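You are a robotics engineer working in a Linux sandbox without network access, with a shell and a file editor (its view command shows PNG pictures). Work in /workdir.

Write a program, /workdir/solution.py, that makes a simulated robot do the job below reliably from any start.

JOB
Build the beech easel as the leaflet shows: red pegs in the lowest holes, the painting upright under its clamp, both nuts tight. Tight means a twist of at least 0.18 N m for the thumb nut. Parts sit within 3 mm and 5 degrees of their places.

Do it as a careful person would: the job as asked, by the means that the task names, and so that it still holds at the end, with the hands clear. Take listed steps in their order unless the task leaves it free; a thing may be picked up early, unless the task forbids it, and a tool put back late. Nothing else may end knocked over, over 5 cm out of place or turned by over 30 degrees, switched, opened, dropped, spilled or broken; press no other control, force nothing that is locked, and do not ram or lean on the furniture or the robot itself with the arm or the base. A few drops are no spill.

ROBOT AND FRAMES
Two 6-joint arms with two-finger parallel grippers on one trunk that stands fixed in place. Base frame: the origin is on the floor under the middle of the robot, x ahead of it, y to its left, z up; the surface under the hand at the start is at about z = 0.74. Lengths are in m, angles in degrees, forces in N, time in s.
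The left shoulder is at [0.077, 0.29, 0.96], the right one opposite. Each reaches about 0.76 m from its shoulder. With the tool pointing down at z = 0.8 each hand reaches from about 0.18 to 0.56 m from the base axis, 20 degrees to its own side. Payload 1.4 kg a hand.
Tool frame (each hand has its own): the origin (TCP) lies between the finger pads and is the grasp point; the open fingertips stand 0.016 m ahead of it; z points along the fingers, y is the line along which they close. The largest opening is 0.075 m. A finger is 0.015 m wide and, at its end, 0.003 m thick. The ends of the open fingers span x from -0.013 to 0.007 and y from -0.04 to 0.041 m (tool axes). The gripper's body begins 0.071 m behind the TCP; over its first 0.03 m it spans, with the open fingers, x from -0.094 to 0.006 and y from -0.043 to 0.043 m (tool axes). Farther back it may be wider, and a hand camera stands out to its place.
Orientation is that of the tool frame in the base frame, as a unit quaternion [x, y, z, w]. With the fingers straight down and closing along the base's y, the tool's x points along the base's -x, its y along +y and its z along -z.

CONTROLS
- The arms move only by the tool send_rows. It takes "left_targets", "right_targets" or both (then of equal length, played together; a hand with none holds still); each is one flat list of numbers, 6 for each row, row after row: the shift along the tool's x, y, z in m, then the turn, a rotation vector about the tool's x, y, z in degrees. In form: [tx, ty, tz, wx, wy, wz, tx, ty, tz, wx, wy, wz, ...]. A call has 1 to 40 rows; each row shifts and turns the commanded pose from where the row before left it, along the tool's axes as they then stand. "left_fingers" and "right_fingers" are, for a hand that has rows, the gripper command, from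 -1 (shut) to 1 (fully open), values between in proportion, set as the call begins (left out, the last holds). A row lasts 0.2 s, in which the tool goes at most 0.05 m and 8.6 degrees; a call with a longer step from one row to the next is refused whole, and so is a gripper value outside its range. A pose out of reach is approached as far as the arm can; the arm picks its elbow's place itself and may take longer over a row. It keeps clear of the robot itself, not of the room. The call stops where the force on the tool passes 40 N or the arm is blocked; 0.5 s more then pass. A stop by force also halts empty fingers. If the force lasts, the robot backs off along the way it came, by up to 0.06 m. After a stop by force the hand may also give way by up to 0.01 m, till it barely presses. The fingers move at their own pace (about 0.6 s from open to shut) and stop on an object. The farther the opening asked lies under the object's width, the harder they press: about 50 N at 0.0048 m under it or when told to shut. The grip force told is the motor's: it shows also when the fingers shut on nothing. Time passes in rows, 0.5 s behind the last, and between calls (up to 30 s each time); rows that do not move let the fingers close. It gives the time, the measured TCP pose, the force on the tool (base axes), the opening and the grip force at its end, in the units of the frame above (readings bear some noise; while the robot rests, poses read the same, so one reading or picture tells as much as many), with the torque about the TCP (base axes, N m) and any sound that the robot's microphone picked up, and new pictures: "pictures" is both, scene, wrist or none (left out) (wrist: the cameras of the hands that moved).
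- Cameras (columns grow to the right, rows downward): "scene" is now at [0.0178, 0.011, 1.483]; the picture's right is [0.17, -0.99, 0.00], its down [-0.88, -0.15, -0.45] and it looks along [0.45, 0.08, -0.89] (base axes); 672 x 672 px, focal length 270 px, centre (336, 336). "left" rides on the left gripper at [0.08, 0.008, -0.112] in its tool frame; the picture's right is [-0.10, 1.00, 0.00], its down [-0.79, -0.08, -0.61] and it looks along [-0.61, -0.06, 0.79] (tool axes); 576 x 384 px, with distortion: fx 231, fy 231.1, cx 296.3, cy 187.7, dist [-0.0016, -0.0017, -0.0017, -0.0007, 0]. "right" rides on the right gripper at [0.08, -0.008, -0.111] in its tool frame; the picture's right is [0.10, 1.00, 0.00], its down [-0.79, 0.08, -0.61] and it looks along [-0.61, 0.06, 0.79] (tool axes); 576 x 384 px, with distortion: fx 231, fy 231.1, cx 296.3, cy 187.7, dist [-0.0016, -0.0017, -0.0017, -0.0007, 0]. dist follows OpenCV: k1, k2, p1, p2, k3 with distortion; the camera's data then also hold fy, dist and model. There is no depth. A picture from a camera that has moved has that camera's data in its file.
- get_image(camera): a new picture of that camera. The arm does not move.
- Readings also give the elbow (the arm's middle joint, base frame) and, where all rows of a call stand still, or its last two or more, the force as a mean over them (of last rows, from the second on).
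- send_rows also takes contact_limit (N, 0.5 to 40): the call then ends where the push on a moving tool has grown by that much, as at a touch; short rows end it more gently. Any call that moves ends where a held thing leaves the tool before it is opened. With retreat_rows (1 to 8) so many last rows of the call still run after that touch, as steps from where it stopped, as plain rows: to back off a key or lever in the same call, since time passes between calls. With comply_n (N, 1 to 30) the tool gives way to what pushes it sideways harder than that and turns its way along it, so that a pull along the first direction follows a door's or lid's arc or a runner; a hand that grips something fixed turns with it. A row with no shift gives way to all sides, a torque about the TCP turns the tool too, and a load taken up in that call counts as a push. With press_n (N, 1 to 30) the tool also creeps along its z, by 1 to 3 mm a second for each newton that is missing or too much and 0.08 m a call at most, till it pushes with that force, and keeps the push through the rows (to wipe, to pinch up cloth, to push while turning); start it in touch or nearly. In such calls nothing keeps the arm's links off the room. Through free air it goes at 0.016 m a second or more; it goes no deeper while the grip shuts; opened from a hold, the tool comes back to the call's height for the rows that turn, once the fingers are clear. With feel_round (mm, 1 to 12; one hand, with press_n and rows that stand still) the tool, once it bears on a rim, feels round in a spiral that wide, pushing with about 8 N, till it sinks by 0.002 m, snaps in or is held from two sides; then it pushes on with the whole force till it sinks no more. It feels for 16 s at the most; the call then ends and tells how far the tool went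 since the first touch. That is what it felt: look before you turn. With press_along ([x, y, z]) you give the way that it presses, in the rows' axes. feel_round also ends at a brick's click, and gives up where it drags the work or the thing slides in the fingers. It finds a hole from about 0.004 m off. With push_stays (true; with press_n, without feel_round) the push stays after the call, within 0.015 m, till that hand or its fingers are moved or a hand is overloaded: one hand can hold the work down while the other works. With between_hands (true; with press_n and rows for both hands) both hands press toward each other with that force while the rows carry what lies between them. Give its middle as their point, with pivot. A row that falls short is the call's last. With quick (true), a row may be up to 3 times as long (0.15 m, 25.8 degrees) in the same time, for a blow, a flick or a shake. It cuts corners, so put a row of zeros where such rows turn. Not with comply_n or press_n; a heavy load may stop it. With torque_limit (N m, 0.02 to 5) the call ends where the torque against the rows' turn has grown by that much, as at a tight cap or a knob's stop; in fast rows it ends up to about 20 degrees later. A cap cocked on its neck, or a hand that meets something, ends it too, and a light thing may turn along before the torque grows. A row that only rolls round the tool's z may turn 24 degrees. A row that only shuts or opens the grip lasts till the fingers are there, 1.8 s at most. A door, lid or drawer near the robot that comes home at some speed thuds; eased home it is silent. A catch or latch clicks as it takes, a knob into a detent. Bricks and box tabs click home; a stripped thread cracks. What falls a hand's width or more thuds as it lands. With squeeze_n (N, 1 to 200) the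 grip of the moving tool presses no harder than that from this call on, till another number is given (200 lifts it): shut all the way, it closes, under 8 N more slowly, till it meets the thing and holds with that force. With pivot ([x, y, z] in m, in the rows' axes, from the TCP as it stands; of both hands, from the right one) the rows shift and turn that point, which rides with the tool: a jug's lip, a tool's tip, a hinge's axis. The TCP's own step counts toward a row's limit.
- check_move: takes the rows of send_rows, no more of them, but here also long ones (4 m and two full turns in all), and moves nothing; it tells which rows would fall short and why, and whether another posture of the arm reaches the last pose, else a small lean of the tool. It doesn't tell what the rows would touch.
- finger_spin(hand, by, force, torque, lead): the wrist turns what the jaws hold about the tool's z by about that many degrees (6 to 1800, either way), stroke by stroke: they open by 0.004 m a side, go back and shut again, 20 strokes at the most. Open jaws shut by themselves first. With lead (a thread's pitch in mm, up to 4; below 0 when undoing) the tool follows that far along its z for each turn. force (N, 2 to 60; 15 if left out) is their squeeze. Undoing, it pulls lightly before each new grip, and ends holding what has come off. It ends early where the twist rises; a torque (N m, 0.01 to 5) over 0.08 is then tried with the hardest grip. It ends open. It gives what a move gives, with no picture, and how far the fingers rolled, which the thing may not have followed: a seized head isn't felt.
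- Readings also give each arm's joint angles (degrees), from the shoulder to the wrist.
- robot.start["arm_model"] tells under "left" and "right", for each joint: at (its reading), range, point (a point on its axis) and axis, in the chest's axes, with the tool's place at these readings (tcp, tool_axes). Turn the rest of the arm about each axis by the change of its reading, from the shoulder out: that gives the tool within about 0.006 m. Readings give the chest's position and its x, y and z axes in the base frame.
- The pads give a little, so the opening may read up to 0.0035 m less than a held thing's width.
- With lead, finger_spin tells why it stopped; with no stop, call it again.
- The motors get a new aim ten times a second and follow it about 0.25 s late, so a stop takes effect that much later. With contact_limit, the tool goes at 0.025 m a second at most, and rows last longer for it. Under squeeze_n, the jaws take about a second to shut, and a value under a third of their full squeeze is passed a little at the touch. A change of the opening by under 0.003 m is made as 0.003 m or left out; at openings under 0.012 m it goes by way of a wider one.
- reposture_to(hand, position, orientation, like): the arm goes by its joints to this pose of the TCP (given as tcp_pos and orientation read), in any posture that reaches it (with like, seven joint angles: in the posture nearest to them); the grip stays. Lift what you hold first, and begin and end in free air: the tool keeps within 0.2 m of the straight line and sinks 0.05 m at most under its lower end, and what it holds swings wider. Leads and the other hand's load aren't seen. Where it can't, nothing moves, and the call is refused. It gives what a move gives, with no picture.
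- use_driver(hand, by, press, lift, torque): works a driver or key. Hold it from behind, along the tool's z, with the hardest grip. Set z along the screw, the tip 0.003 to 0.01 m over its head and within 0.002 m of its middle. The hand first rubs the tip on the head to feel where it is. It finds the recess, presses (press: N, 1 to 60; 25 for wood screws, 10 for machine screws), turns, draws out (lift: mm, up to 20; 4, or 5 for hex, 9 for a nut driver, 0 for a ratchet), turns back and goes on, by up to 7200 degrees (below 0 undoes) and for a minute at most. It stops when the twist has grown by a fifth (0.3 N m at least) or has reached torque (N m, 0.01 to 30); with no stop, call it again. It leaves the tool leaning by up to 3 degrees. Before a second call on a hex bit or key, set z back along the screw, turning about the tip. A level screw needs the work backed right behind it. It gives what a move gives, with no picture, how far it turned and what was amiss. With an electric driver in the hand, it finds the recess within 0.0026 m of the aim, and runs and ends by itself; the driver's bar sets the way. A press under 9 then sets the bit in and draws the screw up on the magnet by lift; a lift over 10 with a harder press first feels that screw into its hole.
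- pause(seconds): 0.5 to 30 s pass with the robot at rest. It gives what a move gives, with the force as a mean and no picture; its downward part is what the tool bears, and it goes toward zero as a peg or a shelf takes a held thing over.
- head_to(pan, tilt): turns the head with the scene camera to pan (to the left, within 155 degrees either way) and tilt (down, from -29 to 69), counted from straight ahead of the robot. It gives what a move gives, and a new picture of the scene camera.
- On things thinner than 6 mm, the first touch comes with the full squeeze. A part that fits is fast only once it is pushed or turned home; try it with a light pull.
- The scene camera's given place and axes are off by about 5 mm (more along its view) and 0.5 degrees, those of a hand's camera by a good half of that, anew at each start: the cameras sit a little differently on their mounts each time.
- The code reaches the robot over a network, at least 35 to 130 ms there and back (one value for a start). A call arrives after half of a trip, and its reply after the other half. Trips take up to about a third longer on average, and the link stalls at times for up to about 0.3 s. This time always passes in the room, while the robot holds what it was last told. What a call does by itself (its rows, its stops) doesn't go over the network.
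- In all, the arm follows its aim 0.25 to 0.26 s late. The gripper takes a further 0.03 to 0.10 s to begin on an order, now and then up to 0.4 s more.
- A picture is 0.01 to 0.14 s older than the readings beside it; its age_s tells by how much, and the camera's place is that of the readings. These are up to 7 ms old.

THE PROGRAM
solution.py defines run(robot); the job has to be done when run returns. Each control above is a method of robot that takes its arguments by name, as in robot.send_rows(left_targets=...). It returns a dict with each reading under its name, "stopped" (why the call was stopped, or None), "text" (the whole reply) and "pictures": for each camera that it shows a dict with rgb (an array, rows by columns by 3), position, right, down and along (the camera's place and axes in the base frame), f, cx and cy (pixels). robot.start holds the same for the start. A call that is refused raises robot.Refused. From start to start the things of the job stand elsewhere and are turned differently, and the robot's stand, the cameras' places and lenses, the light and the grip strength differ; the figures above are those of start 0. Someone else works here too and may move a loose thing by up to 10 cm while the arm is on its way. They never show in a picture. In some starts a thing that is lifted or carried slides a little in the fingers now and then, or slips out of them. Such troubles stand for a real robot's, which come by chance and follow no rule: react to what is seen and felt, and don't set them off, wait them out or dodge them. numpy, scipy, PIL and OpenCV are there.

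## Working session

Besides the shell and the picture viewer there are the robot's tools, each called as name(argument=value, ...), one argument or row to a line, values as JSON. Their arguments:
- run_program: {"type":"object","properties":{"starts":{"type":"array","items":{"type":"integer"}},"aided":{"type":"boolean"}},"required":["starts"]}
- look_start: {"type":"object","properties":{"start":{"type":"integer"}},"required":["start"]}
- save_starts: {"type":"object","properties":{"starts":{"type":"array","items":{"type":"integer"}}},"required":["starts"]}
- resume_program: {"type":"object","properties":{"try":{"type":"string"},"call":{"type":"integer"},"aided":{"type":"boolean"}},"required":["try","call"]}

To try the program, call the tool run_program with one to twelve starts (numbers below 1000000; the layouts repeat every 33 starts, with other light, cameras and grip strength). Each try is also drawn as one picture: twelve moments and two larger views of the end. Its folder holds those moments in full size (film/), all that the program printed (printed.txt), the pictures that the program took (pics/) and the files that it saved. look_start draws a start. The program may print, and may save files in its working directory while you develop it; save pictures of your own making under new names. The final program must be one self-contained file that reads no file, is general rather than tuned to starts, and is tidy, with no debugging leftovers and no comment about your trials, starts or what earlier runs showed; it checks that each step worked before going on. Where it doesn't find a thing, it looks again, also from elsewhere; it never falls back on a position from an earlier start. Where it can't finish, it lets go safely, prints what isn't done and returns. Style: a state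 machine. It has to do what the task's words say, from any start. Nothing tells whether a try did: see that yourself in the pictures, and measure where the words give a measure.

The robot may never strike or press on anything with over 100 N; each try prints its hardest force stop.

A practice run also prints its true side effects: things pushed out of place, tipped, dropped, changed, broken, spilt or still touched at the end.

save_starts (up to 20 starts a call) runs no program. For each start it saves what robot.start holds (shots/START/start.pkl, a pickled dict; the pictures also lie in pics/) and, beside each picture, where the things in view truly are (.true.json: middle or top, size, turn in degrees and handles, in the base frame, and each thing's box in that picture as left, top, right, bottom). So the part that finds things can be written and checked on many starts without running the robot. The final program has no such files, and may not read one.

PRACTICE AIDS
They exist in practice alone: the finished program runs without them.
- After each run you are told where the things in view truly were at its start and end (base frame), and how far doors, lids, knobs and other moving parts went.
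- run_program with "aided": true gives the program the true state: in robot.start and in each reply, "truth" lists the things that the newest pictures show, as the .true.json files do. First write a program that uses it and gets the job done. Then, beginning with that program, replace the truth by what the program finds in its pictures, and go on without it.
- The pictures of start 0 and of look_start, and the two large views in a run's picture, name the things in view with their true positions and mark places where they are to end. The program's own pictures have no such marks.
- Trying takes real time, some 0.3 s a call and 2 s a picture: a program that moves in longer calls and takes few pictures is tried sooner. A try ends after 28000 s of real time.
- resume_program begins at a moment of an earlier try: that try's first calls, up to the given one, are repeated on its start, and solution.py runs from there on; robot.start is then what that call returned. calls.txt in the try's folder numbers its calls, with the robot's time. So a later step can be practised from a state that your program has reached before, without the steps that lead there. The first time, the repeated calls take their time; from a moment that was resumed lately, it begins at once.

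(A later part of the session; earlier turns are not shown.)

```bash
cd /workdir/dev; cat planner.py
```

```text
# ---------------------------------------------------------------- what to move next, and how

@dataclass
class Move:
    """One part taken by one hand and put in a seat (target in the easel's frame) or on the table.

    The closing fingers turn the part by `swing`. A part that is out of reach is raked nearer instead;
    one that lies on the wrong side is let go tilted, so that it tips over.
    """
    cost: float
    part: Part
    hand: str
    grasp: Grasps
    slack: tuple
    swing: np.ndarray
    target: np.ndarray
    seat: int = None
    raked: bool = False
    tipped: bool = False
    origin: np.ndarray = None
    watched: bool = False
    misses: int = 0
    retakes: int = 0
    turned: float = 0.0
    loaded: int = 0
    tight: bool = False
    tried: list = field(default_factory=list)
    shunned: list = field(default_factory=list)


def cheapest(moves):
    return min(filter(None, moves), key=lambda move: move.cost, default=None)


def parked(hand):
    side = SIDE[hand]
    return ik(hand, at(SHOULDER[hand] * [1, 1, 0]) @ rz(70 * side) @ shift(0.24, 0, 1.0) @ DOWN)


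def lookouts(hand):
    """Joint angles from which a hand's camera sees a good piece of the table."""
    poses = [at(SHOULDER[hand] * [1, 1, 0]) @ rz(azimuth * SIDE[hand]) @ shift(radius, 0, 0.92) @ ry(pitch) @ DOWN
             for radius, pitch in ((0.27, 8), (0.42, -5)) for azimuth in (-45, -15, 15, 40)]
    return ik(hand, np.array(poses))


def best_few(cost, count, within=3.0):
    """Some of the cheap options, the cheapest first."""
    order = np.argsort(cost)[:(cost < cost.min(initial=1e6) + within).sum()]
    return order[np.unique((np.linspace(0, 1, count) ** 2 * (len(order) - 1)).astype(int))] if len(order) else order


class Planner:
    FOOTPRINT = np.array([[[-100, 100], [-14, 14], [0, 60]], [[-85, 85], [-123, 30], [0, 60]],
                          [[-26, 26], [-169, -123], [0, 60]]]) * MM
    SLACKS = np.array([0.028, 0.016, 0.009])
    ELBOW_ROOM = 0.03
    LIFT = 0.035
    DETOUR, DEAD_END = 1.5, 30.0

    def __init__(self, world):
        self.world, self.site, self.failed = world, None, []

    def easel(self):
        return self.site if self.world.sill.seat is None else self.world.sill.pose()

    def offset(self, hand):
        return self.world.tools[hand].offset()

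    def loose(self, kind=None):
        return [part for part in self.world.parts if part.loose() and kind in (None, part.kind)]

    def open_seats(self, kind):
        taken = [part.seat for part in self.world.parts if part.kind is kind]
        return [seat for seat in range(len(kind.seats)) if seat not in taken]

    def obstacles(self, without=()):
        obstacles = Obstacles()
        obstacles.boxes += self.world.furniture.boxes
        for part in self.world.parts:
            if part.found and part not in without and not isinstance(part.parent, Tool):
                obstacles.add_part(part.kind, part.pose(), part)
        return obstacles

    def obstacles_then(self, kind, without=()):
        """The obstacles as they will be when it is the turn of a kind of part."""
        earlier = ORDER[:ORDER.index(kind)]
        obstacles = self.obstacles([part for part in self.loose() if part.kind in earlier] + list(without))
        for other in earlier:
            for seat in self.open_seats(other):
                obstacles.add_part(other, self.easel() @ other.seats[seat])
        return obstacles

    def room(self, hand, poses, width, obstacles, slacks=SLACKS):
        """The cost of the room that arm and hand have along some ways (n, k, 4, 4), and the best opening."""
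        q, other = ik(hand, poses), whole_arm(OTHER[hand], parked(OTHER[hand]))
        cost = np.full((len(slacks), len(poses)), np.inf)
        for k, w in itertools.product(range(len(slacks)), np.unique(width)):
            which = (width == w) & (cost.min(0) > 0.3 * k)
            if which.any():
                space = Space(hand, min(w + slacks[k], FULL_OPENING), obstacles, other=other)
                room = space.clearance(q[which].reshape(-1, 6), 2.0).reshape(which.sum(), -1).min(1)
                cost[k, which] = room_cost(room) + 0.3 * k
        return cost.min(0), slacks[cost.argmin(0)]

    def ways(self, T, grasps):
        """The tool's poses on the way to a part on the table, at it, and lifted."""
        grip = T @ grasps.poses
        return np.stack([grip @ shift(z=-grasps.overlap - 0.012), grip, shift(z=self.LIFT) @ grip], -3)

    def swings(self, part, grasps):
        """The turns (in its frame) that a part may make as it is gripped, with their costs: none first, then some."""
        kind, T = part.kind, part.pose()
        if kind.round and abs(T[2, 2]) > 0.5:
            yield kind.spins[:, None] @ np.tile(SAME, (len(grasps.cost), 1, 1)), 0.0
            return
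        others, balls = self.obstacles([part]), part_balls(kind, 0.02)
        for angles in ([0], [-10, 10], [-20, 20], [-35, 35])[:4 if kind.name == 'peg' else 3]:
            poses = about((T @ grasps.poses)[:, :3, 3], rz(np.array(angles))[:, None]) @ T
            room = others.clearance(carried(poses.reshape(-1, 4, 4), balls)).reshape(poses.shape[:2]) if any(angles) else FAR
            yield inv(T) @ poses, np.where(room > 0.003, angles[-1] / 4, np.inf)

    def picks(self, part, hand, obstacles):
        """For each grasp of a loose part: its cost, the opening, and how the part swings."""
        T = part.pose()
        grasps = grasps_of(part.kind.name, upward_axis(T))
        for swings, cost in self.swings(part, grasps):
            ways = self.ways(T @ swings, grasps)
            cost, slack = cost + reach_cost(hand, ways, self.offset(hand)), np.zeros(ways.shape[:2])
            which = np.isfinite(cost)
            if which.any():
                room, slack[which] = self.room(hand, ways[which][:, :2], grasps.width[np.nonzero(which)[1]], obstacles)
                cost[which] += room
            for failed_hand, tool in self.failed:
                distance, angle = gap(ways[:, :, 1], tool)
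                cost += 2.0 * ((failed_hand == hand) & (distance < 0.015) & (angle < 12))
            if np.isfinite(cost).any():
                break
        best = cost.argmin(0), np.arange(len(grasps.cost))
        return cost[best], slack[best], swings[best]

    def arm_cost(self, kind, seat, hand, easel, poses):
        """How hard it is for an arm to follow the ways (n, k, 4, 4) of some fittings, and one of the routes."""
        ways, offset = easel @ poses, self.offset(hand)
        tilted = np.min([reach_cost(hand, easel @ (moves @ poses[:, 2:3]), offset) for moves in tilts_of(kind.name, seat)], 0)
        if kind.name == 'nut':
            tilted = np.minimum(tilted, 3)
        return np.maximum(reach_cost(hand, ways, offset), tilted) + span_cost(hand, ways[..., 2, :, :]) * (kind.entry > 0)

    def fits(self, kind, up, seat, hand, obstacles, count=200):
        """The fittings that an arm can do where the easel is, with their costs."""
        fittings, easel = fittings_of(kind.name, up, seat, hand), self.easel()
        cost = fittings.cost + self.arm_cost(kind, seat, hand, easel, fittings.poses)
        room, order = np.full(len(cost), np.inf), np.argsort(cost)[:np.isfinite(cost).sum()]
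        for first in range(0, len(order), count):
            which = order[first:first + count]
            width = grasps_of(kind.name, up).width[fittings.grasp[which]]
            room[which] = self.room(hand, easel @ fittings.poses[which], width, obstacles, self.SLACKS[1:])[0]
            if np.isfinite(room).any() or first > 200:
                break
        return fittings, cost + room

    # -------- where the easel is built

    def choose_site(self):
        """Finds where the easel is best built: every seat within easy reach, few loose parts in the way."""
        x, y, yaw = [a.ravel() for a in np.meshgrid(np.arange(0.25, 0.56, 0.01), np.arange(-0.42, 0.43, 0.02),
                                                    np.arange(0, 360, 10.0))]
        sites = shift(x, y, TABLE_Z) @ rz(yaw) @ shift(y=-POSTS_Y * MM)
        outline = apply(sites, np.vstack([corners(box.ravel()) for box in self.FOOTPRINT]))
        sites = sites[self.world.table_room(outline).min(1) > 0.018]
        fetch = {(kind, hand): self.fetch_cost(kind, hand) for kind in ORDER for hand in HANDS}
        cost = sum(np.minimum(*[self.rough_cost(kind, seat, hand, sites) + fetch[kind, hand] for hand in HANDS])
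                   for kind in ORDER for seat in range(len(kind.seats)))
        sites, cost = sites[np.argsort(cost)[:1500]], np.sort(cost)[:1500]
        area = Obstacles().add(SAME, self.FOOTPRINT)
        crowding = sum(0.4 * (area.clearance(carried(inv(sites) @ part.pose(), part_balls(part.kind, 0.03))) < self.ELBOW_ROOM)
                       for part in self.world.parts[1:])
        rated = []
        for k in np.argsort(cost + crowding):
            if all(np.dot(gap(sites[k], site), [30, 0.06]) > 1 for _, site in rated):
                self.site = sites[k]
                rated.append(((self.site_cost(fetch) + cost[k]) / 2 + crowding[k], self.site))
            if np.isfinite([total for total, _ in rated]).sum() > 5 or len(rated) > 60:
                break
        total, site = min(rated, key=lambda rating: rating[0], default=(np.inf, None))
        self.site = site if np.isfinite(total) else None
        return self.site is not None

    def fetch_cost(self, kind, hand):
        """The cost of having the other hand pass on those parts of a kind that lie too far off."""
        far = [self.picks(part, hand, self.obstacles(self.loose()))[0].min() > 3 for part in self.loose(kind)]
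        return np.mean(far) * (4.0 if kind is self.world.sill.kind else 0.5)

    def rough_cost(self, kind, seat, hand, sites):
        """The cost of reaching a seat at many sites, from a table by distance and turn as seen from the shoulder."""
        fittings, shoulder = fittings_of(kind.name, upward_axis(kind.rest), seat, hand), SHOULDER[hand] * [1, 1, 0]
        some = best_few(fittings.cost, 40, 5.0)
        grid = (at(shoulder) @ shift(np.arange(0.16, 0.67, 0.02)[:, None], 0, TABLE_Z) @ rz(np.arange(-180, 181, 10.0))
                @ shift(y=-POSTS_Y * MM))
        table = (self.arm_cost(kind, seat, hand, grid[:, :, None, None], fittings.poses[some]) + fittings.cost[some]).min(2)
        posts = apply(sites, Y * POSTS_Y * MM) - shoulder
        cells = (norm(posts[:, :2]) - 0.16) / 0.02, (heading(sites[:, :3, 0]) - heading(posts) + 180) % 360 / 10
        return map_coordinates(np.minimum(table, 20), cells, order=1, cval=20)

    def site_cost(self, fetch):
        total = 0.0
        for kind in sorted(ORDER, key=lambda kind: kind.name not in ('peg', 'ledge', 'upright')):
            obstacles = self.obstacles_then(kind, self.loose())
            for seat in range(len(kind.seats)) if np.isfinite(total) else ():
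                total += min(self.fits(kind, upward_axis(kind.rest), seat, hand, obstacles, 25)[1].min(initial=np.inf)
                             + fetch[kind, hand] for hand in HANDS)
        return total

    # -------- where the free hand looks on from

    def vantage(self, hand, points, busy, blind):
        """Joint angles from which a hand's camera sees some points well, and from another side than the other does.

        Along `blind`, if that is a direction, the other camera tells nothing.
        """
        world = self.world
        azimuth, elevation, away, roll = [a.ravel() for a in np.meshgrid(
            np.arange(0, 360, 12.0), (12, 24, 36, 50), (0.17, 0.2, 0.24, 0.29, 0.35, 0.42), (-70, -35, 0, 35, 70))]
        eyes = at(points.mean(0)) @ rz(azimuth) @ rx(90 + elevation) @ shift(z=-away) @ rz(roll) @ rx(-18)
        q = ik(hand, eyes @ inv(world.cameras[hand].local()))
        keep = joint_margin(q - self.offset(hand)) > 5
        q, eyes = q[keep], eyes[keep, :3, 3]
        things = [thing[:2] for thing in world.scenery()]

        def sharpness(eye):
            sight = points - eye
            clear = cast(things, eye, unit(sight))[0] > norm(sight) - 0.002
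            on_way = eye + sight[:, None] * np.linspace(0, 1, 12)[:, None]
            clear &= Space.apart(np.pad(on_way, ((0, 0), (0, 0), (0, 1))), limbs) > 0.01
            across = np.eye(3) - 0.98 * unit(sight)[:, :, None] * unit(sight)[:, None]
            return across * (np.where(clear, 1, 0.15) / np.square(norm(sight)))[:, None, None]

        limbs = arm_balls(link_frames(OTHER[hand], world.tools[OTHER[hand]].angles()))
        sighted = np.eye(3) - 0.95 * np.outer(blind, blind)
        first = sighted @ sharpness(world.cameras[OTHER[hand]].pose()[:3, 3]) @ sighted
        free = Space(hand, world.opening[hand], self.obstacles(), other=busy).clearance(q) > 0.022
        doubt = [np.trace(np.linalg.inv(first + sharpness(eye)), axis1=1, axis2=2).sum()
                 * (1 + (norm(eye - world.cameras[hand].pose()[:3, 3]) < 0.06)) for eye in eyes[free]]
        return q[free][np.argmin(doubt)] if doubt else None

    # -------- the next move

    def next_move(self, kind):
        """The next move toward filling a seat of this kind, or None."""
        for part in filter(self.intrudes, self.loose()):
            move = self.aside(part) or self.unblock(part)
            if move:
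                return move
        parts = self.loose(kind)
        for part in filter(Part.overturned, parts):
            move = self.tip(part) or self.unblock(part)
            if move:
                return move
        ideal, balls = min((self.ideal(part) for part in parts), key=lambda option: option[0])
        direct = cheapest(map(self.direct, parts))
        if direct and direct.cost < ideal + 2 * self.DETOUR:
            return direct
        move = cheapest([direct] + [self.aside(part) for part in parts])
        if not move or move.cost > ideal + 4 * self.DETOUR:
            cleared = self.clear(balls, parts)
            move = cleared or (move if move and move.cost < self.DEAD_END else cheapest(map(self.unblock, parts)) or move)
        return move

    def intrudes(self, part):
        """Whether a loose part lies where the easel is to stand, or so near that it could not be taken later."""
        balls = carried(part.pose()[None], part_balls(part.kind))
        if part is self.world.sill or not self.open_seats(KINDS['upright']):
            return False
        if Obstacles().add(self.easel(), self.FOOTPRINT).clearance(balls)[0] < self.ELBOW_ROOM - 0.01:
            return True
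        if Obstacles().add(self.easel(), self.FOOTPRINT + [-0.06, 0.06]).clearance(balls)[0] >= FAR:
            return False
        now, later = self.obstacles([p for p in self.loose() if p is not part]), self.obstacles_then(part.kind, [p for p in self.loose() if p is not part])
        return (all(self.picks(part, hand, later)[0].min() > 4 for hand in HANDS)
                and any(self.picks(part, hand, now)[0].min() < 2.5 for hand in HANDS))

    def ideal(self, part):
        """The least cost of fitting a part if no loose part were in the way, and the room that this takes."""
        kind, up, best = part.kind, upward_axis(part.pose()), (np.inf, None)
        for hand, seat in itertools.product(HANDS, self.open_seats(kind)):
            fittings, cost = self.fits(kind, up, seat, hand, self.obstacles(self.loose()), 25)
            if cost.min(initial=np.inf) < best[0]:
                best = cost.min(), self.swept(hand, self.easel() @ fittings.poses[cost.argmin()])
        return best

    @staticmethod
    def swept(hand, poses):
        return carried(poses, hand_balls(hand, 0.05)).reshape(-1, 4)

    def clear(self, balls, kept):
        """A move that takes some loose part out of the room that the hand needs."""
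        blockers = [] if balls is None else self.obstacles(kept).touched(balls[None], 0.008)
        return cheapest(self.aside(part, balls) for part in blockers if part in self.loose())

    def unblock(self, part):
        """A move that makes a part easier to take: a neighbour is put aside, or it is raked nearer."""
        T, fixed = part.pose(), self.obstacles([other for other in self.loose() if other is not part])
        grasps, moves = grasps_of(part.kind.name, upward_axis(T)), []
        for hand in HANDS:
            cost, _, swings = self.picks(part, hand, fixed)
            blocked = (self.picks(part, hand, self.obstacles())[0] + grasps.cost).min() > (cost + grasps.cost).min() + 1.5
            for k in best_few(cost + grasps.cost, 3) if blocked and not any(moves) else ():
                moves.append(self.clear(self.swept(hand, self.ways(T @ swings[k], grasps[k])), [part]))
        return cheapest(moves) or self.rake(part)

    def direct(self, part):
        """The cheapest move of a part straight into a seat, or None."""
        kind, up, moves = part.kind, upward_axis(part.pose()), []
        for hand in HANDS:
            pick, slack, swings = self.picks(part, hand, self.obstacles())
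            for seat in self.open_seats(kind) if np.isfinite(pick).any() else ():
                fittings, cost = self.fits(kind, up, seat, hand, self.obstacles([part]))
                total = cost + pick[fittings.grasp]
                if np.isfinite(total).any():
                    k = total.argmin()
                    g = fittings.grasp[k]
                    moves.append(Move(total[k], part, hand, grasps_of(kind.name, up)[g], (slack[g], fittings.slack[k]), swings[g],
                                      kind.seats[seat] @ kind.spins[fittings.spin[k]], seat))
        return cheapest(moves)

    def free_places(self, part, up, avoid=None):
        """Poses on the table where a part could be laid with an axis up, and how crowded each is."""
        kind = part.kind
        x, y, yaw = [a.ravel() for a in np.meshgrid(np.arange(0.22, 0.58, 0.025), np.arange(-0.58, 0.59, 0.025),
                                                    np.arange(0, 360, 90.0 if kind.round and abs(up[2]) == 1 else 20.0))]
        places = shift(x, y) @ rz(yaw) @ resting(kind, up)
        places = places[self.world.table_room(apply(places, corners(np.c_[kind.shape.lo, kind.shape.hi].ravel()))).min(1) > 0.015]
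        balls = carried(places, part_balls(kind, 0.025))
        room = self.obstacles([part]).clearance(balls)
        if part is not self.world.sill:
            room = np.minimum(room, Obstacles().add(self.easel(), self.FOOTPRINT).clearance(balls) - self.ELBOW_ROOM + 0.012)
        keep = room > 0.016
        if avoid is not None:
            low = avoid[avoid[:, 2] < TABLE_Z + kind.shape.hi[2] + 0.04]
            low = np.vstack([low[::len(low) // 150 + 1], avoid[:1]])
            keep[keep] = Obstacles().add_part(kind, SAME).clearance(carried(inv(places[keep]), low)) > 0.02
        return places[keep], np.square(np.maximum(0.038 - room[keep], 0) / 0.016)

    def put_down(self, move):
        """A free place on the table for a held part, away from those that did not work, or None."""
        part, hand = move.part, move.hand
        places, crowding = self.free_places(part, upward_axis(move.origin))
        ways = self.ways(places, move.grasp)
        cost = reach_cost(hand, ways, self.offset(hand)) + crowding + 5 * norm(places[:, :3, 3] - move.origin[:3, 3])
        cost += sum(5.0 * (norm(places[:, :3, 3] - T[:3, 3]) < 0.06) for T in move.shunned)
        some = np.argsort(cost)[:min(150, np.isfinite(cost).sum())]
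        if len(some):
            cost = cost[some] + self.room(hand, ways[some], np.full(len(some), move.grasp.width), self.obstacles(), self.SLACKS[1:2])[0]
            return places[some[cost.argmin()]] if np.isfinite(cost).any() else None

    def onward(self, part, places, obstacles):
        """For places on the table and each hand: some ways to take the part from there to a seat, costed by reach."""
        kind, up = part.kind, upward_axis(part.pose())
        grasps, options = grasps_of(kind.name, up), []
        spins = kind.spins[::3] if kind.round else SAME[None]
        for hand in HANDS:
            by_grasp = np.full(len(grasps.cost), np.inf)
            for seat in self.open_seats(kind):
                fittings, cost = self.fits(kind, up, seat, hand, obstacles, 80)
                np.minimum.at(by_grasp, fittings.grasp, cost)
            some = best_few(by_grasp, 12)
            if len(some):
                ways = self.ways((places[:, None] @ spins)[:, :, None], grasps[some]).reshape(len(places), -1, 3, 4, 4)
                cost = reach_cost(hand, ways, self.offset(hand)) + np.tile(by_grasp[some], len(spins))
                options.append((hand, ways, np.tile(grasps.width[some], len(spins)), cost))
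        return options

    def aside(self, part, avoid=None):
        """A move to a free place on the table, costed together with the best move from there into a seat."""
        kind, T = part.kind, part.pose()
        if part.moves >= 5:
            return None
        grasps, (places, crowding) = grasps_of(kind.name, upward_axis(T)), self.free_places(part, upward_axis(T), avoid)
        others, later, lay = self.obstacles([part]), self.obstacles_then(kind, [part]), []
        for hand in HANDS:
            pick, slack, swings = self.picks(part, hand, self.obstacles())
            some = best_few(pick + grasps.cost, 14)
            if len(some) and len(places):
                cost = reach_cost(hand, self.ways(places[:, None], grasps[some]), self.offset(hand)) + pick[some] + grasps.cost[some]
                lay.append((hand, grasps[some], slack[some], swings[some], 0.3 * cost))
        there = np.min([cost.min(1) for *_, cost in lay] + [np.full(len(places), np.inf)], 0)
        keep = np.nonzero(np.isfinite(there))[0]
        if not len(keep):
            return None
        places, there = places[keep], there[keep]
        toll = self.DETOUR * (1 + part.moves) + crowding[keep] + norm(places[:, :3, 3] - T[:3, 3])
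        onward = self.onward(part, places, later)
        halfway = self.DEAD_END + 30 * norm(places[:, :2, 3] - [0.38, self.easel()[1, 3] / 2])
        hope = toll + there + np.min([cost.min(1) for *_, cost in onward] + [halfway], 0)
        best = None
        for n, i in enumerate(np.argsort(hope)[:300]):
            if best and (best.cost < hope[i] + 0.5 or n > 40 and best.cost < self.DEAD_END):
                break
            then = halfway[i]
            for hand, ways, width, cost in onward:
                which = np.isfinite(cost[i])
                if which.any():
                    then = min(then, (cost[i, which] + self.room(hand, ways[i, which], width[which], later)[0]).min())
            for hand, chosen, slack, swings, cost in lay:
                which = np.nonzero(np.isfinite(cost[keep[i]]))[0]
                if len(which) and toll[i] + there[i] + then < (best.cost if best else np.inf):
                    room, release = self.room(hand, self.ways(places[i], chosen[which]), chosen.width[which], others, self.SLACKS[1:])
                    total = toll[i] + cost[keep[i], which] + room + then
                    k, g = total.argmin(), which[total.argmin()]
                    if np.isfinite(total[k]):
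                        best = cheapest([best, Move(total[k], part, hand, chosen[g], (slack[g], release[k]), swings[g], places[i])])
        return best

    def tip(self, part):
        """A move that gives an overturned part a quarter turn toward its usual way up, or None."""
        kind, T, moves = part.kind, part.pose(), []
        up, usual = np.array(upward_axis(T)), np.array(upward_axis(kind.rest))
        grasps, others = grasps_of(kind.name, tuple(up)), self.obstacles([part])
        goals = [usual] if up @ usual == 0 else [np.array(way) for way in ways_up(kind) if up @ way == 0]
        picks = {hand: self.picks(part, hand, self.obstacles()) for hand in HANDS}
        for goal, tilt in itertools.product(goals, (0, 10, 20) if kind.round else (0, 28)):
            places, crowding = self.free_places(part, unit(goal + up * math.tan(math.radians(tilt))))
            toll = crowding + norm(places[:, :3, 3] - T[:3, 3]) + 4 * norm(places[:, :2, 3] - [0.38, T[1, 3] / 2])
            for (hand, (pick, slack, swings)), height in itertools.product(picks.items(), (0.002, 0.007, 0.012, 0.018)):
                some = np.nonzero(np.isfinite(pick))[0]
                if len(some) and len(places) and part.moves < 8:
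                    room = hand_room(hand, shift(z=height) @ places[0] @ grasps.poses[some], grasps.width[some], Obstacles())[0]
                    first = room_cost(room) + pick[some] + 0.3 * grasps.cost[some] + height / 0.004 + tilt / 30
                    some, first = some[best_few(first, 10)], first[best_few(first, 10)]
                    ways = self.ways(shift(z=height) @ places[:, None], grasps[some])
                    cost = reach_cost(hand, ways, self.offset(hand)) + first + toll[:, None]
                    i, k = np.unravel_index(np.argsort(cost, None)[:min(40, np.isfinite(cost).sum())], cost.shape)
                    if len(i):
                        cost = cost[i, k] + self.room(hand, ways[i, k], grasps.width[some[k]], others, self.SLACKS[2:])[0]
                        place, g = shift(z=height) @ places[i[cost.argmin()]], some[k[cost.argmin()]]
                        move = Move(cost.min(), part, hand, grasps[g], (slack[g], self.SLACKS[2]), swings[g], place, tipped=True)
                        moves += [move] * int(cost.min() < np.inf)
        return cheapest(moves)

    def rake(self, part):
        """A move that lays the shut fingers over a lying part and draws it nearer, or None."""
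        T, shape, moves = part.pose(), part.kind.shape, []
        flat = at(part.middle() * [1, 1, 0]) @ rz(heading(T[:3, int(abs(T[2, 0]) > 0.7)]))
        others, balls = self.obstacles([part]), part_balls(part.kind, 0.02)
        pitch, roll = [a.ravel() for a in np.meshgrid((20, 30, 38, 45, 50), (0, -60, 60, -90, 90))]
        for hand, axes, pull in itertools.product(HANDS, flat @ rz(np.arange(0, 360, 90)), (0.05, 0.09)):
            away, back = flat[:2, 3] - SHOULDER[hand][:2], at(-pull * axes[:3, 0])
            far, half, top = apply(inv(axes) @ T, corners(np.c_[shape.lo, shape.hi].ravel())).max(0)
            gain = norm(away) - norm(away + back[:2, 3])
            if gain < 0.4 * pull or top > TABLE_Z + 0.04 or part.moves >= 5:
                continue
            blocked = others.clearance(carried(line(T, back @ T, 0.01), balls)).min() < 0.003
            for reach, toll in ((far + 0.014, 0), (far + 0.006, 1), (0.0, 3))[:3 if far > 0.02 else 2]:
                tip = at(apply(axes, (reach, 0, top + 0.004))) @ rz(heading(away))
                tools = tip @ ry(-pitch) @ DOWN @ rz(roll) @ shift(z=-0.016)
                ways = np.stack([tools @ shift(z=-0.02), shift(z=-0.008) @ tools, back @ tools], 1)
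                cost = 0.3 * reach_cost(hand, ways, self.offset(hand)) + pitch / 25 + toll + 5 * blocked - 40 * gain + 0.05 / half
                which = np.nonzero(np.isfinite(cost))[0]
                if len(which):
                    cost = cost[which] + self.room(hand, ways[which], np.zeros(len(which)), others, np.zeros(1))[0]
                    grasp = Grasps(inv(T) @ tools[which[cost.argmin()]], 0.0, 0.008, 0.0)
                    moves += [Move(cost.min(), part, hand, grasp, (0, 0), SAME, back @ T, raked=True)] * int(cost.min() < np.inf)
        return cheapest(moves)
```

```bash
cd /workdir/dev; sed -n 306,326p builder.py; cat arms.py; cat world.py
```

```text
        first = self.stance(easel, self.route[0].corner, self.route[0].steps[0])
        self.look(self.reach(hand, first, [lambda T, step=step: step @ T for step in back]), hand)
        return self.look_on

    def look_on(self):
        """Brings the free hand's camera to where it sees the joint from a second side."""
        move, hand, other, kind = self.move, self.move.hand, OTHER[self.move.hand], self.move.part.kind
        easel, seated = self.planner.easel(), self.holding_at(self.target())
        poses = [self.stance(easel, stage.corner, step) for route in routes_of(kind.name, move.seat)[:4]
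                 for stage in route for step in stage.steps]
        poses += [self.world.tools[hand].pose(), seated, seated @ shift(z=-0.04), at(-easel[:3, :3] @ kind.way_in * kind.entry / 2) @ seated]
        if kind.name == 'nut':
            poses += list(about(self.target()[:3, 3], rz(np.arange(-200, 60, 20))) @ seated)
        busy = np.vstack([whole_arm(hand, q) for q in ik(hand, np.array(poses)) if np.isfinite(q).all()])
        busy = busy[np.unique(np.round(busy / 0.02), axis=0, return_index=True)[1]]
        backs = (0.003, 0.012, 0.02) if kind.name == 'peg' else (0.003,)
        points = np.vstack([apply(easel @ kind.seats[move.seat], kind.mouths - kind.way_in * (kind.entry + back)) for back in backs]
                           + [self.point(kind.mouths / MM + 3 * kind.way_in)])
        goal = self.planner.vantage(other, points, busy, easel[:3, 0] * (kind.name == 'painting'))
        if goal is not None:
            self.look(self.arms.travel(other, self.space(other), goal, pictures='wrist'), other)

# ---------------------------------------------------------------- moving the arms
# Moves are planned in true joint angles. The aim that is sent leads each joint by what its friction holds it back.

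def eased(count):
    share = np.arange(1, count + 1) / count
    return share - 0.8 * np.sin(2 * math.pi * share) / (2 * math.pi)


def within(axes, shift_mm, turn_degrees):
    """A tolerance along and about the axes of a pose."""
    return np.kron(np.eye(2), axes[:3, :3].T) / spread(shift_mm, turn_degrees)[:, None]


class Arms:
    ROW = np.array([0.046, 8.0])
    SAG = np.array([0.0, -0.13, -0.17, 0.0, 0.0, 0.0])
    SCATTER = np.array([0.11, 0.28, 0.24, 0.11, 0.08, 0.08])
    LEAST_STEP = np.array([0.18, 0.5, 0.4, 0.13, 0.11, 0.11])
    STIFFNESS = np.array([50.0, 60.0, 80.0, 20.0, 10.0, 10.0])

    def __init__(self, robot, world):
        self.robot, self.world = robot, world
        self.aim = {hand: world.tools[hand].readings for hand in HANDS}
        self.learned = {hand: np.zeros((2, 6)) for hand in HANDS}

    def call(self, control, **arguments):
        try:
            reply = getattr(self.robot, control)(**arguments)
        except self.robot.Refused as refusal:
            raise Trouble(f'{control} was refused: {refusal}') from refusal
        self.world.read(reply)
        return reply

    def readings(self, hand):
        return self.world.tools[hand].readings

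    def send(self, hand, aims, opening=None, pictures='none', **options):
        """Plays aims (in the readings' angles) as rows and gives the last reply."""
        poses = [fk(hand, self.aim[hand])]
        for aim in np.clip(aims, LIMITS[:, 0] + 0.7, LIMITS[:, 1] - 0.7):
            for count in itertools.count(1):
                P = fk(hand, np.linspace(self.aim[hand], aim, count + 1))
                if (np.transpose(gap(P[:-1], P[1:])) <= self.ROW).all():
                    break
            poses += list(P[1:])
            self.aim[hand] = aim
        rows = twist(np.array(poses[:-1]), np.array(poses[1:])) * np.repeat([1, math.degrees(1)], 3)
        if opening is not None:
            options[hand + '_fingers'] = float(np.clip(2 * opening / FULL_OPENING - 1, -1, 1))
        for first in range(0, len(rows), 40):
            options[hand + '_targets'] = np.round(rows[first:first + 40], 9).ravel().tolist()
            reply = self.call('send_rows', pictures=pictures if first + 40 >= len(rows) else 'none', **options)
            if reply['stopped'] or 'out of reach' in reply['text']:
                self.aim[hand] = self.readings(hand)
                raise Trouble(f'the {hand} arm stopped: {reply["stopped"] or "out of reach"}')
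        return reply

    @staticmethod
    def friction(q):
        return np.array([0.5, 1.15 + 0.96 * math.sin(math.radians(q[1])), 1.05, 1.22, 1.14, 0.82])

    def lead(self, hand, way):
        """The aims that take the joints through true angles; where they end, and which way each moved last."""
        way = np.asarray(way) - self.world.tools[hand].offset()
        if not np.isfinite(way).all():
            raise Trouble(f'the {hand} arm cannot reach there')
        place, sense, aims = self.readings(hand), np.zeros(6, int), []
        self.learned[hand] *= math.exp(-norm(way[-1] - place) / 80)
        for q in way:
            moves = np.abs(q - place) > 0.1
            sense, place = np.where(moves, np.sign(q - place).astype(int), sense), np.where(moves, q, place)
            aims.append(place + self.SAG + sense * (self.friction(q) + self.learned[hand][sense.clip(0), range(6)]))
        return aims, place, sense

    def follow(self, hand, way, rest=2, learn=True, **options):
        """Goes through true joint angles, one set a row, and rests there."""
        start, learned, (aims, place, sense) = self.readings(hand), self.learned[hand], self.lead(hand, way)
        reply = self.send(hand, aims + [aims[-1]] * rest + [place + self.SAG], **options)
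        if learn:
            short = sense * (place - self.readings(hand))
            learned[sense.clip(0), range(6)] += np.where(np.abs(self.readings(hand) - start) > 0.15, 0.6, 0.4) * short
            np.clip(learned, -0.5 * self.friction(place), 0.8 * self.friction(place), out=learned)
        return reply

    def levers(self, hand, point):
        """What one degree of each joint does at a point that rides with the tool, as twists (6x6)."""
        J = joint_twists(hand, self.world.tools[hand].angles())
        J[:3] += np.cross(J[3:].T, point).T
        return J * math.radians(1)

    def nudge(self, hand, pose, tolerance, point):
        """The small move of a few joints that best brings the tool to a pose, or None if there is no gain.

        The tolerance is a matrix that turns an error (a twist about the point, in the base's axes) into a cost.
        """
        tool = self.world.tools[hand]
        J = tolerance @ self.levers(hand, point)
        wanted = tolerance @ twist(SAME, inv(at(point)) @ pose @ inv(tool.pose()) @ at(point))
        options = [(wanted @ wanted - 1.0, None)]
        for count in range(1, 7):
            for joints in map(list, itertools.combinations(range(6), count)):
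                change = np.zeros(6)
                change[joints] = np.linalg.lstsq(J[:, joints], wanted, rcond=None)[0]
                change = np.sign(change) * np.maximum(np.abs(change), self.LEAST_STEP)
                cost = np.square(J @ change - wanted).sum() + np.square(J * self.SCATTER)[:, joints].sum()
                options.append((cost, change))
        return min(options, key=lambda option: option[0])[1]

    def settle(self, hand, pose, tolerance, point=None, tries=4, **options):
        """Nudges the tool toward a pose until it is near enough, or so many times."""
        tool = self.world.tools[hand]
        for _ in range(tries):
            if gap(tool.pose(), pose)[1] > 3.5:
                self.glide(hand, pose, stride=0.003, swing=1.2, learn=False, **options)
                continue
            change = self.nudge(hand, pose, tolerance, pose[:3, 3] if point is None else point)
            if change is None:
                break
            count = math.ceil(np.abs(change).max() / 0.8)
            self.follow(hand, tool.angles() + np.outer(steps(0, count, 1)[1:] / count, change), rest=3, **options)

    def dip(self, hand, point, depth, **options):
        """Lowers a point that rides with the tool by turning the shoulder alone."""
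        change = np.eye(6)[1] * -depth / self.levers(hand, point)[2, 1]
        way = self.world.tools[hand].angles() + np.outer(steps(0, 1, 0.2)[1:], change)
        return self.follow(hand, way, rest=3, learn=False, **options)

    def glide(self, hand, *poses, stride=0.02, swing=6.0, **options):
        """Goes straight through true tool poses."""
        ends = (self.world.tools[hand].pose(),) + poses
        return self.follow(hand, ik(hand, np.vstack([line(A, B, stride, swing) for A, B in zip(ends, ends[1:])])), **options)

    def beyond(self, hand, q, force, point=None):
        """By how much the joints have to aim beyond their places to push with a force at a point or the TCP."""
        point = fk(hand, q)[:3, 3] if point is None else point
        return np.degrees(np.r_[force, np.cross(point, force)] @ joint_twists(hand, q) / self.STIFFNESS)

    def lean(self, hand, pose, point, force, **options):
        """Goes straight to a pose and on by as much as it takes to push with a force at a point."""
        tool = self.world.tools[hand]
        way = ik(hand, line(tool.pose(), pose, min(max(gap(tool.pose(), pose)[0] / 4, 0.001), 0.005), 1.0))
        return self.follow(hand, way + self.beyond(hand, tool.angles(), force, point) * eased(len(way))[:, None], learn=False, **options)

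    def wipe(self, hand, way, point, press, along, beyond_goal):
        """Goes a way while bearing on a rim, then pushes along it ever harder until the point is at its goal.

        If the point has not dropped by then, the shoulder sinks while the other joints keep pushing.
        """
        q, down = way[-1], -np.sign(self.levers(hand, point)[2, 1])
        bearing = self.beyond(hand, q, -press * UP, point)
        self.send(hand, self.lead(hand, way)[0] + bearing * np.minimum(np.arange(len(way)) / 4, 1)[:, None])
        for _ in range(9):
            if beyond_goal() @ along > -0.5 * MM:
                break
            self.send(hand, [self.aim[hand] + self.beyond(hand, q, 0.8 * along, point)])
        if beyond_goal()[2] > -2.5 * MM:
            sunk = self.readings(hand) + self.SAG + bearing + down * (self.friction(q) + 0.2)
            self.send(hand, np.linspace(self.aim[hand], np.where(np.arange(6) == 1, sunk, self.aim[hand]), 4)[1:])

    def travel(self, hand, space, goal, **options):
        """Goes round the obstacles to true joint angles."""
        tool = self.world.tools[hand]
        path = space.path(tool.angles(), goal, tool.offset()) if np.isfinite(goal).all() else None
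        if path is None:
            raise Trouble(f'no free way for the {hand} arm')
        way = []
        for a, b in zip(path, path[1:]):
            P = fk(hand, np.linspace(a, b, 11))
            length = np.sum(gap(P[:-1], P[1:]), axis=1) / self.ROW
            way += list(a + (b - a) * eased(int(1.8 * length.max()) + 2)[:, None])
        return self.follow(hand, way, **options)

    def relax(self, hand, **options):
        """Stops pushing: the aim comes back to where the joints are."""
        return self.send(hand, np.linspace(self.aim[hand], self.readings(hand) + self.SAG, 4)[1:], **options)

    def grip(self, hand, opening, **options):
        return self.send(hand, [self.aim[hand]] * 2, opening, **options)

    def rebase(self, hand):
        """Makes the aim exactly known again, unless the arms are too close together for that."""
        aim = self.readings(hand) + self.SAG
        T = fk(hand, aim)
        with contextlib.suppress(Trouble):
            self.call('reposture_to', hand=hand, position=T[:3, 3].tolist(),
                      orientation=Rotation.from_matrix(T[:3, :3]).as_quat().tolist(), like=np.insert(aim, 2, 0).tolist())
            self.aim[hand] = aim

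# ---------------------------------------------------------------- the world as believed

CELL = 0.0025
MAP = np.stack(np.broadcast_arrays(np.arange(0.1, 1.0, CELL)[:, None], np.arange(-0.8, 0.8, CELL), TABLE_Z), -1)


def read_pose(reply, hand):
    return at(reply[hand + '_tcp_pos'], Rotation.from_quat(reply[hand + '_orientation']).as_matrix())


def read_angles(reply, hand):
    """The six joint readings, with their rounding evened out by the read pose."""
    q = np.array(reply[hand + '_joint angles'])[[0, 1, 3, 4, 5, 6]]
    T, J = fk(hand, q), joint_twists(hand, q)
    J = np.vstack([T[:3, :3].T @ (J[:3] + np.cross(J[3:].T, T[:3, 3]).T), T[:3, :3].T @ J[3:]])
    weight = np.repeat([3.5, 0.9], 3)
    wanted = np.r_[twist(T, read_pose(reply, hand)) * weight, np.zeros(6)]
    return q + np.degrees(np.linalg.lstsq(np.vstack([J * weight[:, None], np.eye(6)]), wanted, rcond=None)[0])


class Part(Frame):
    """One part: loose on the table, in a hand or built in, once it has been found."""

    def __init__(self, belief, kind):
        super().__init__(belief)
        self.kind, self.found, self.seat, self.moves, self.upset = kind, False, None, 0, False

    def lay(self, T, doubt):
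        self.found, self.seat = True, None
        self.fix(None, T, doubt, apply(T, self.kind.shape.middle))

    def middle(self):
        return apply(self.pose(), self.kind.shape.middle)

    def play(self):
        """How far the part may be shifted unnoticed: in the fingers, on the table or in its seat."""
        if isinstance(self.parent, Tool):
            return spread((3, self.kind.give, 3), (self.kind.give, 5, self.kind.give))
        return spread(1.5, 2) if self.parent else on_table(5, 0 if self.kind.round else 3)

    def loose(self):
        return self.found and self.seat is None and self.parent is None

    def overturned(self):
        return (self.kind.spins[:, :3, :3] @ upward_axis(self.pose()) @ upward_axis(self.kind.rest)).max() < 0.9

    def lose(self):
        """Notes that the part has got away, and may have tumbled."""
        self.lay(self.pose(), on_table(20, 20))
        self.found, self.upset = False, True


class World:
    def __init__(self, start):
        self.belief = Belief()
        self.tools = {hand: Tool(self.belief, hand, read_angles(start, hand)) for hand in HANDS}
        self.opening = {hand: start[hand + '_opening'] for hand in HANDS}
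        self.cameras = {'scene': Frame(self.belief)}
        for hand in HANDS:
            mount = inv(read_pose(start, hand)) @ Picture(start['pictures'][hand]).read_pose
            self.cameras[hand] = Frame(self.belief).fix(self.tools[hand], mount, spread(2.2, 0.3))
        self.parts = [Part(self.belief, kind) for kind in KINDS.values() for _ in kind.seats]
        self.sill = self.parts[0]
        self.furniture, self.support = Obstacles(), {}
        self.table = np.minimum(0.15 - np.abs(MAP[..., 0] - 0.48), 0.45 - np.abs(MAP[..., 1]))

    def table_room(self, points):
        """How far points lie within the edges of the table's free top."""
        cells = np.clip(np.rint((points - MAP[0, 0])[..., :2] / CELL), 0, np.subtract(self.table.shape, 1)).astype(int)
        return self.table[cells[..., 0], cells[..., 1]]

    def read(self, reply):
        for hand in HANDS:
            self.tools[hand].moved(read_angles(reply, hand))
            self.opening[hand] = reply[hand + '_opening']

    def aim_head(self, picture):
        self.cameras['scene'].fix(None, picture.read_pose, spread(5, 0.5))

    def jolt(self, drift):
        """Notes that the easel has been dragged by about so much, and that its joints may have given."""
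        drift = drift * [1, 1, 0]
        self.sill.nominal, self.sill.pivot = at(drift) @ self.sill.nominal, self.sill.pivot + drift
        self.sill.stir(on_table(2, 1.2))
        for part in self.parts[1:]:
            if part.seat is not None:
                self.belief.fade(part.slots, 0.7, 0.7 * part.kind.play)

    def swivel(self, point, degrees):
        """Notes that the easel may have turned by about so much round an upright axis through a point."""
        turn = np.zeros(len(self.belief.mean))
        turn[self.sill.slots] = np.r_[np.cross(UP, self.sill.pose()[:3, 3] - point), UP] * math.radians(degrees)
        self.belief.covariance = self.belief.covariance + np.outer(turn, turn)
        self.jolt(np.zeros(3))

    def free(self, part):
        """Whether a part lies by itself, so that someone may have moved it."""
        return part.loose() or part is self.sill and part.parent is None and all(p.seat is None for p in self.parts[1:])

    def held(self, hand):
        return next((part for part in self.parts if part.found and part.parent is self.tools[hand]), None)

    def scenery(self):
        things = [(TABLE, shift(z=TABLE_Z), None)]
        things += [(part.kind.shape, part.pose(), part) for part in self.parts if part.found]
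        for hand, tool in self.tools.items():
            T, pad = tool.pose(), shift(y=self.opening[hand] / 2)
            things += [(FINGER, T @ pad, tool), (FINGER, T @ MIRROR @ pad, tool), (PALM, T, None)]
        return things

    def fit(self, picture, camera, chosen, loosened=()):
        """Fits the chosen frames, allowing that some (frame, times its play) have been shifted."""
        covariance = self.belief.covariance
        for frame, scale in loosened:
            frame.stir(scale * frame.play())
        fit = Fit(picture, self.cameras[camera], self.scenery, chosen)
        self.belief.covariance = covariance
        return fit

    def look(self, picture, camera):
        """Learns from a picture; gives, for each part in view, the share of its edges that were found."""
        chosen = [part for part in self.parts if part.found]
        fit, loosened = self.fit(picture, camera, chosen), []
        if camera in HANDS and fit.total() < 0.65 * sum(fit.seen.values()):
            other = self.fit(picture, camera, chosen, [(self.tools[camera], 1)])
            if other.total() > 1.2 * fit.total() + 3:
                fit, loosened = other, [(self.tools[camera], 1)]
        edge_on = [part for part in chosen if part.kind.name == 'painting' and part.parent is self.cameras[camera].parent is not None]
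        for part, scale in itertools.product([part for part in chosen if part not in edge_on], (1, 3.5)):
            watched = scale == 1 and (part.parent and part.seat is None or part is self.sill)
            if fit.seen[part] > 8 and fit.support[part] < (0.93 if watched else 0.5 if scale == 1 or not part.loose() else 0):
                other = self.fit(picture, camera, chosen, loosened + [(part, scale)])
                gain = other.total() - fit.total() - 0.5 * max(other.surprise() - fit.surprise(), 0)
                if gain > 2 + 0.04 * scale * fit.seen[part] and other.support[part] > 0.4:
                    fit, loosened = other, loosened + [(part, scale)]
        support = {part: fit.support[part] for part in chosen if fit.seen[part] > 8}
        if min(support.values(), default=1) < 0.25:
            fit = self.fit(picture, camera, [part for part in chosen if support.get(part, 1) >= 0.25], loosened)
        fit.accept()
        self.support = support
        return support
```

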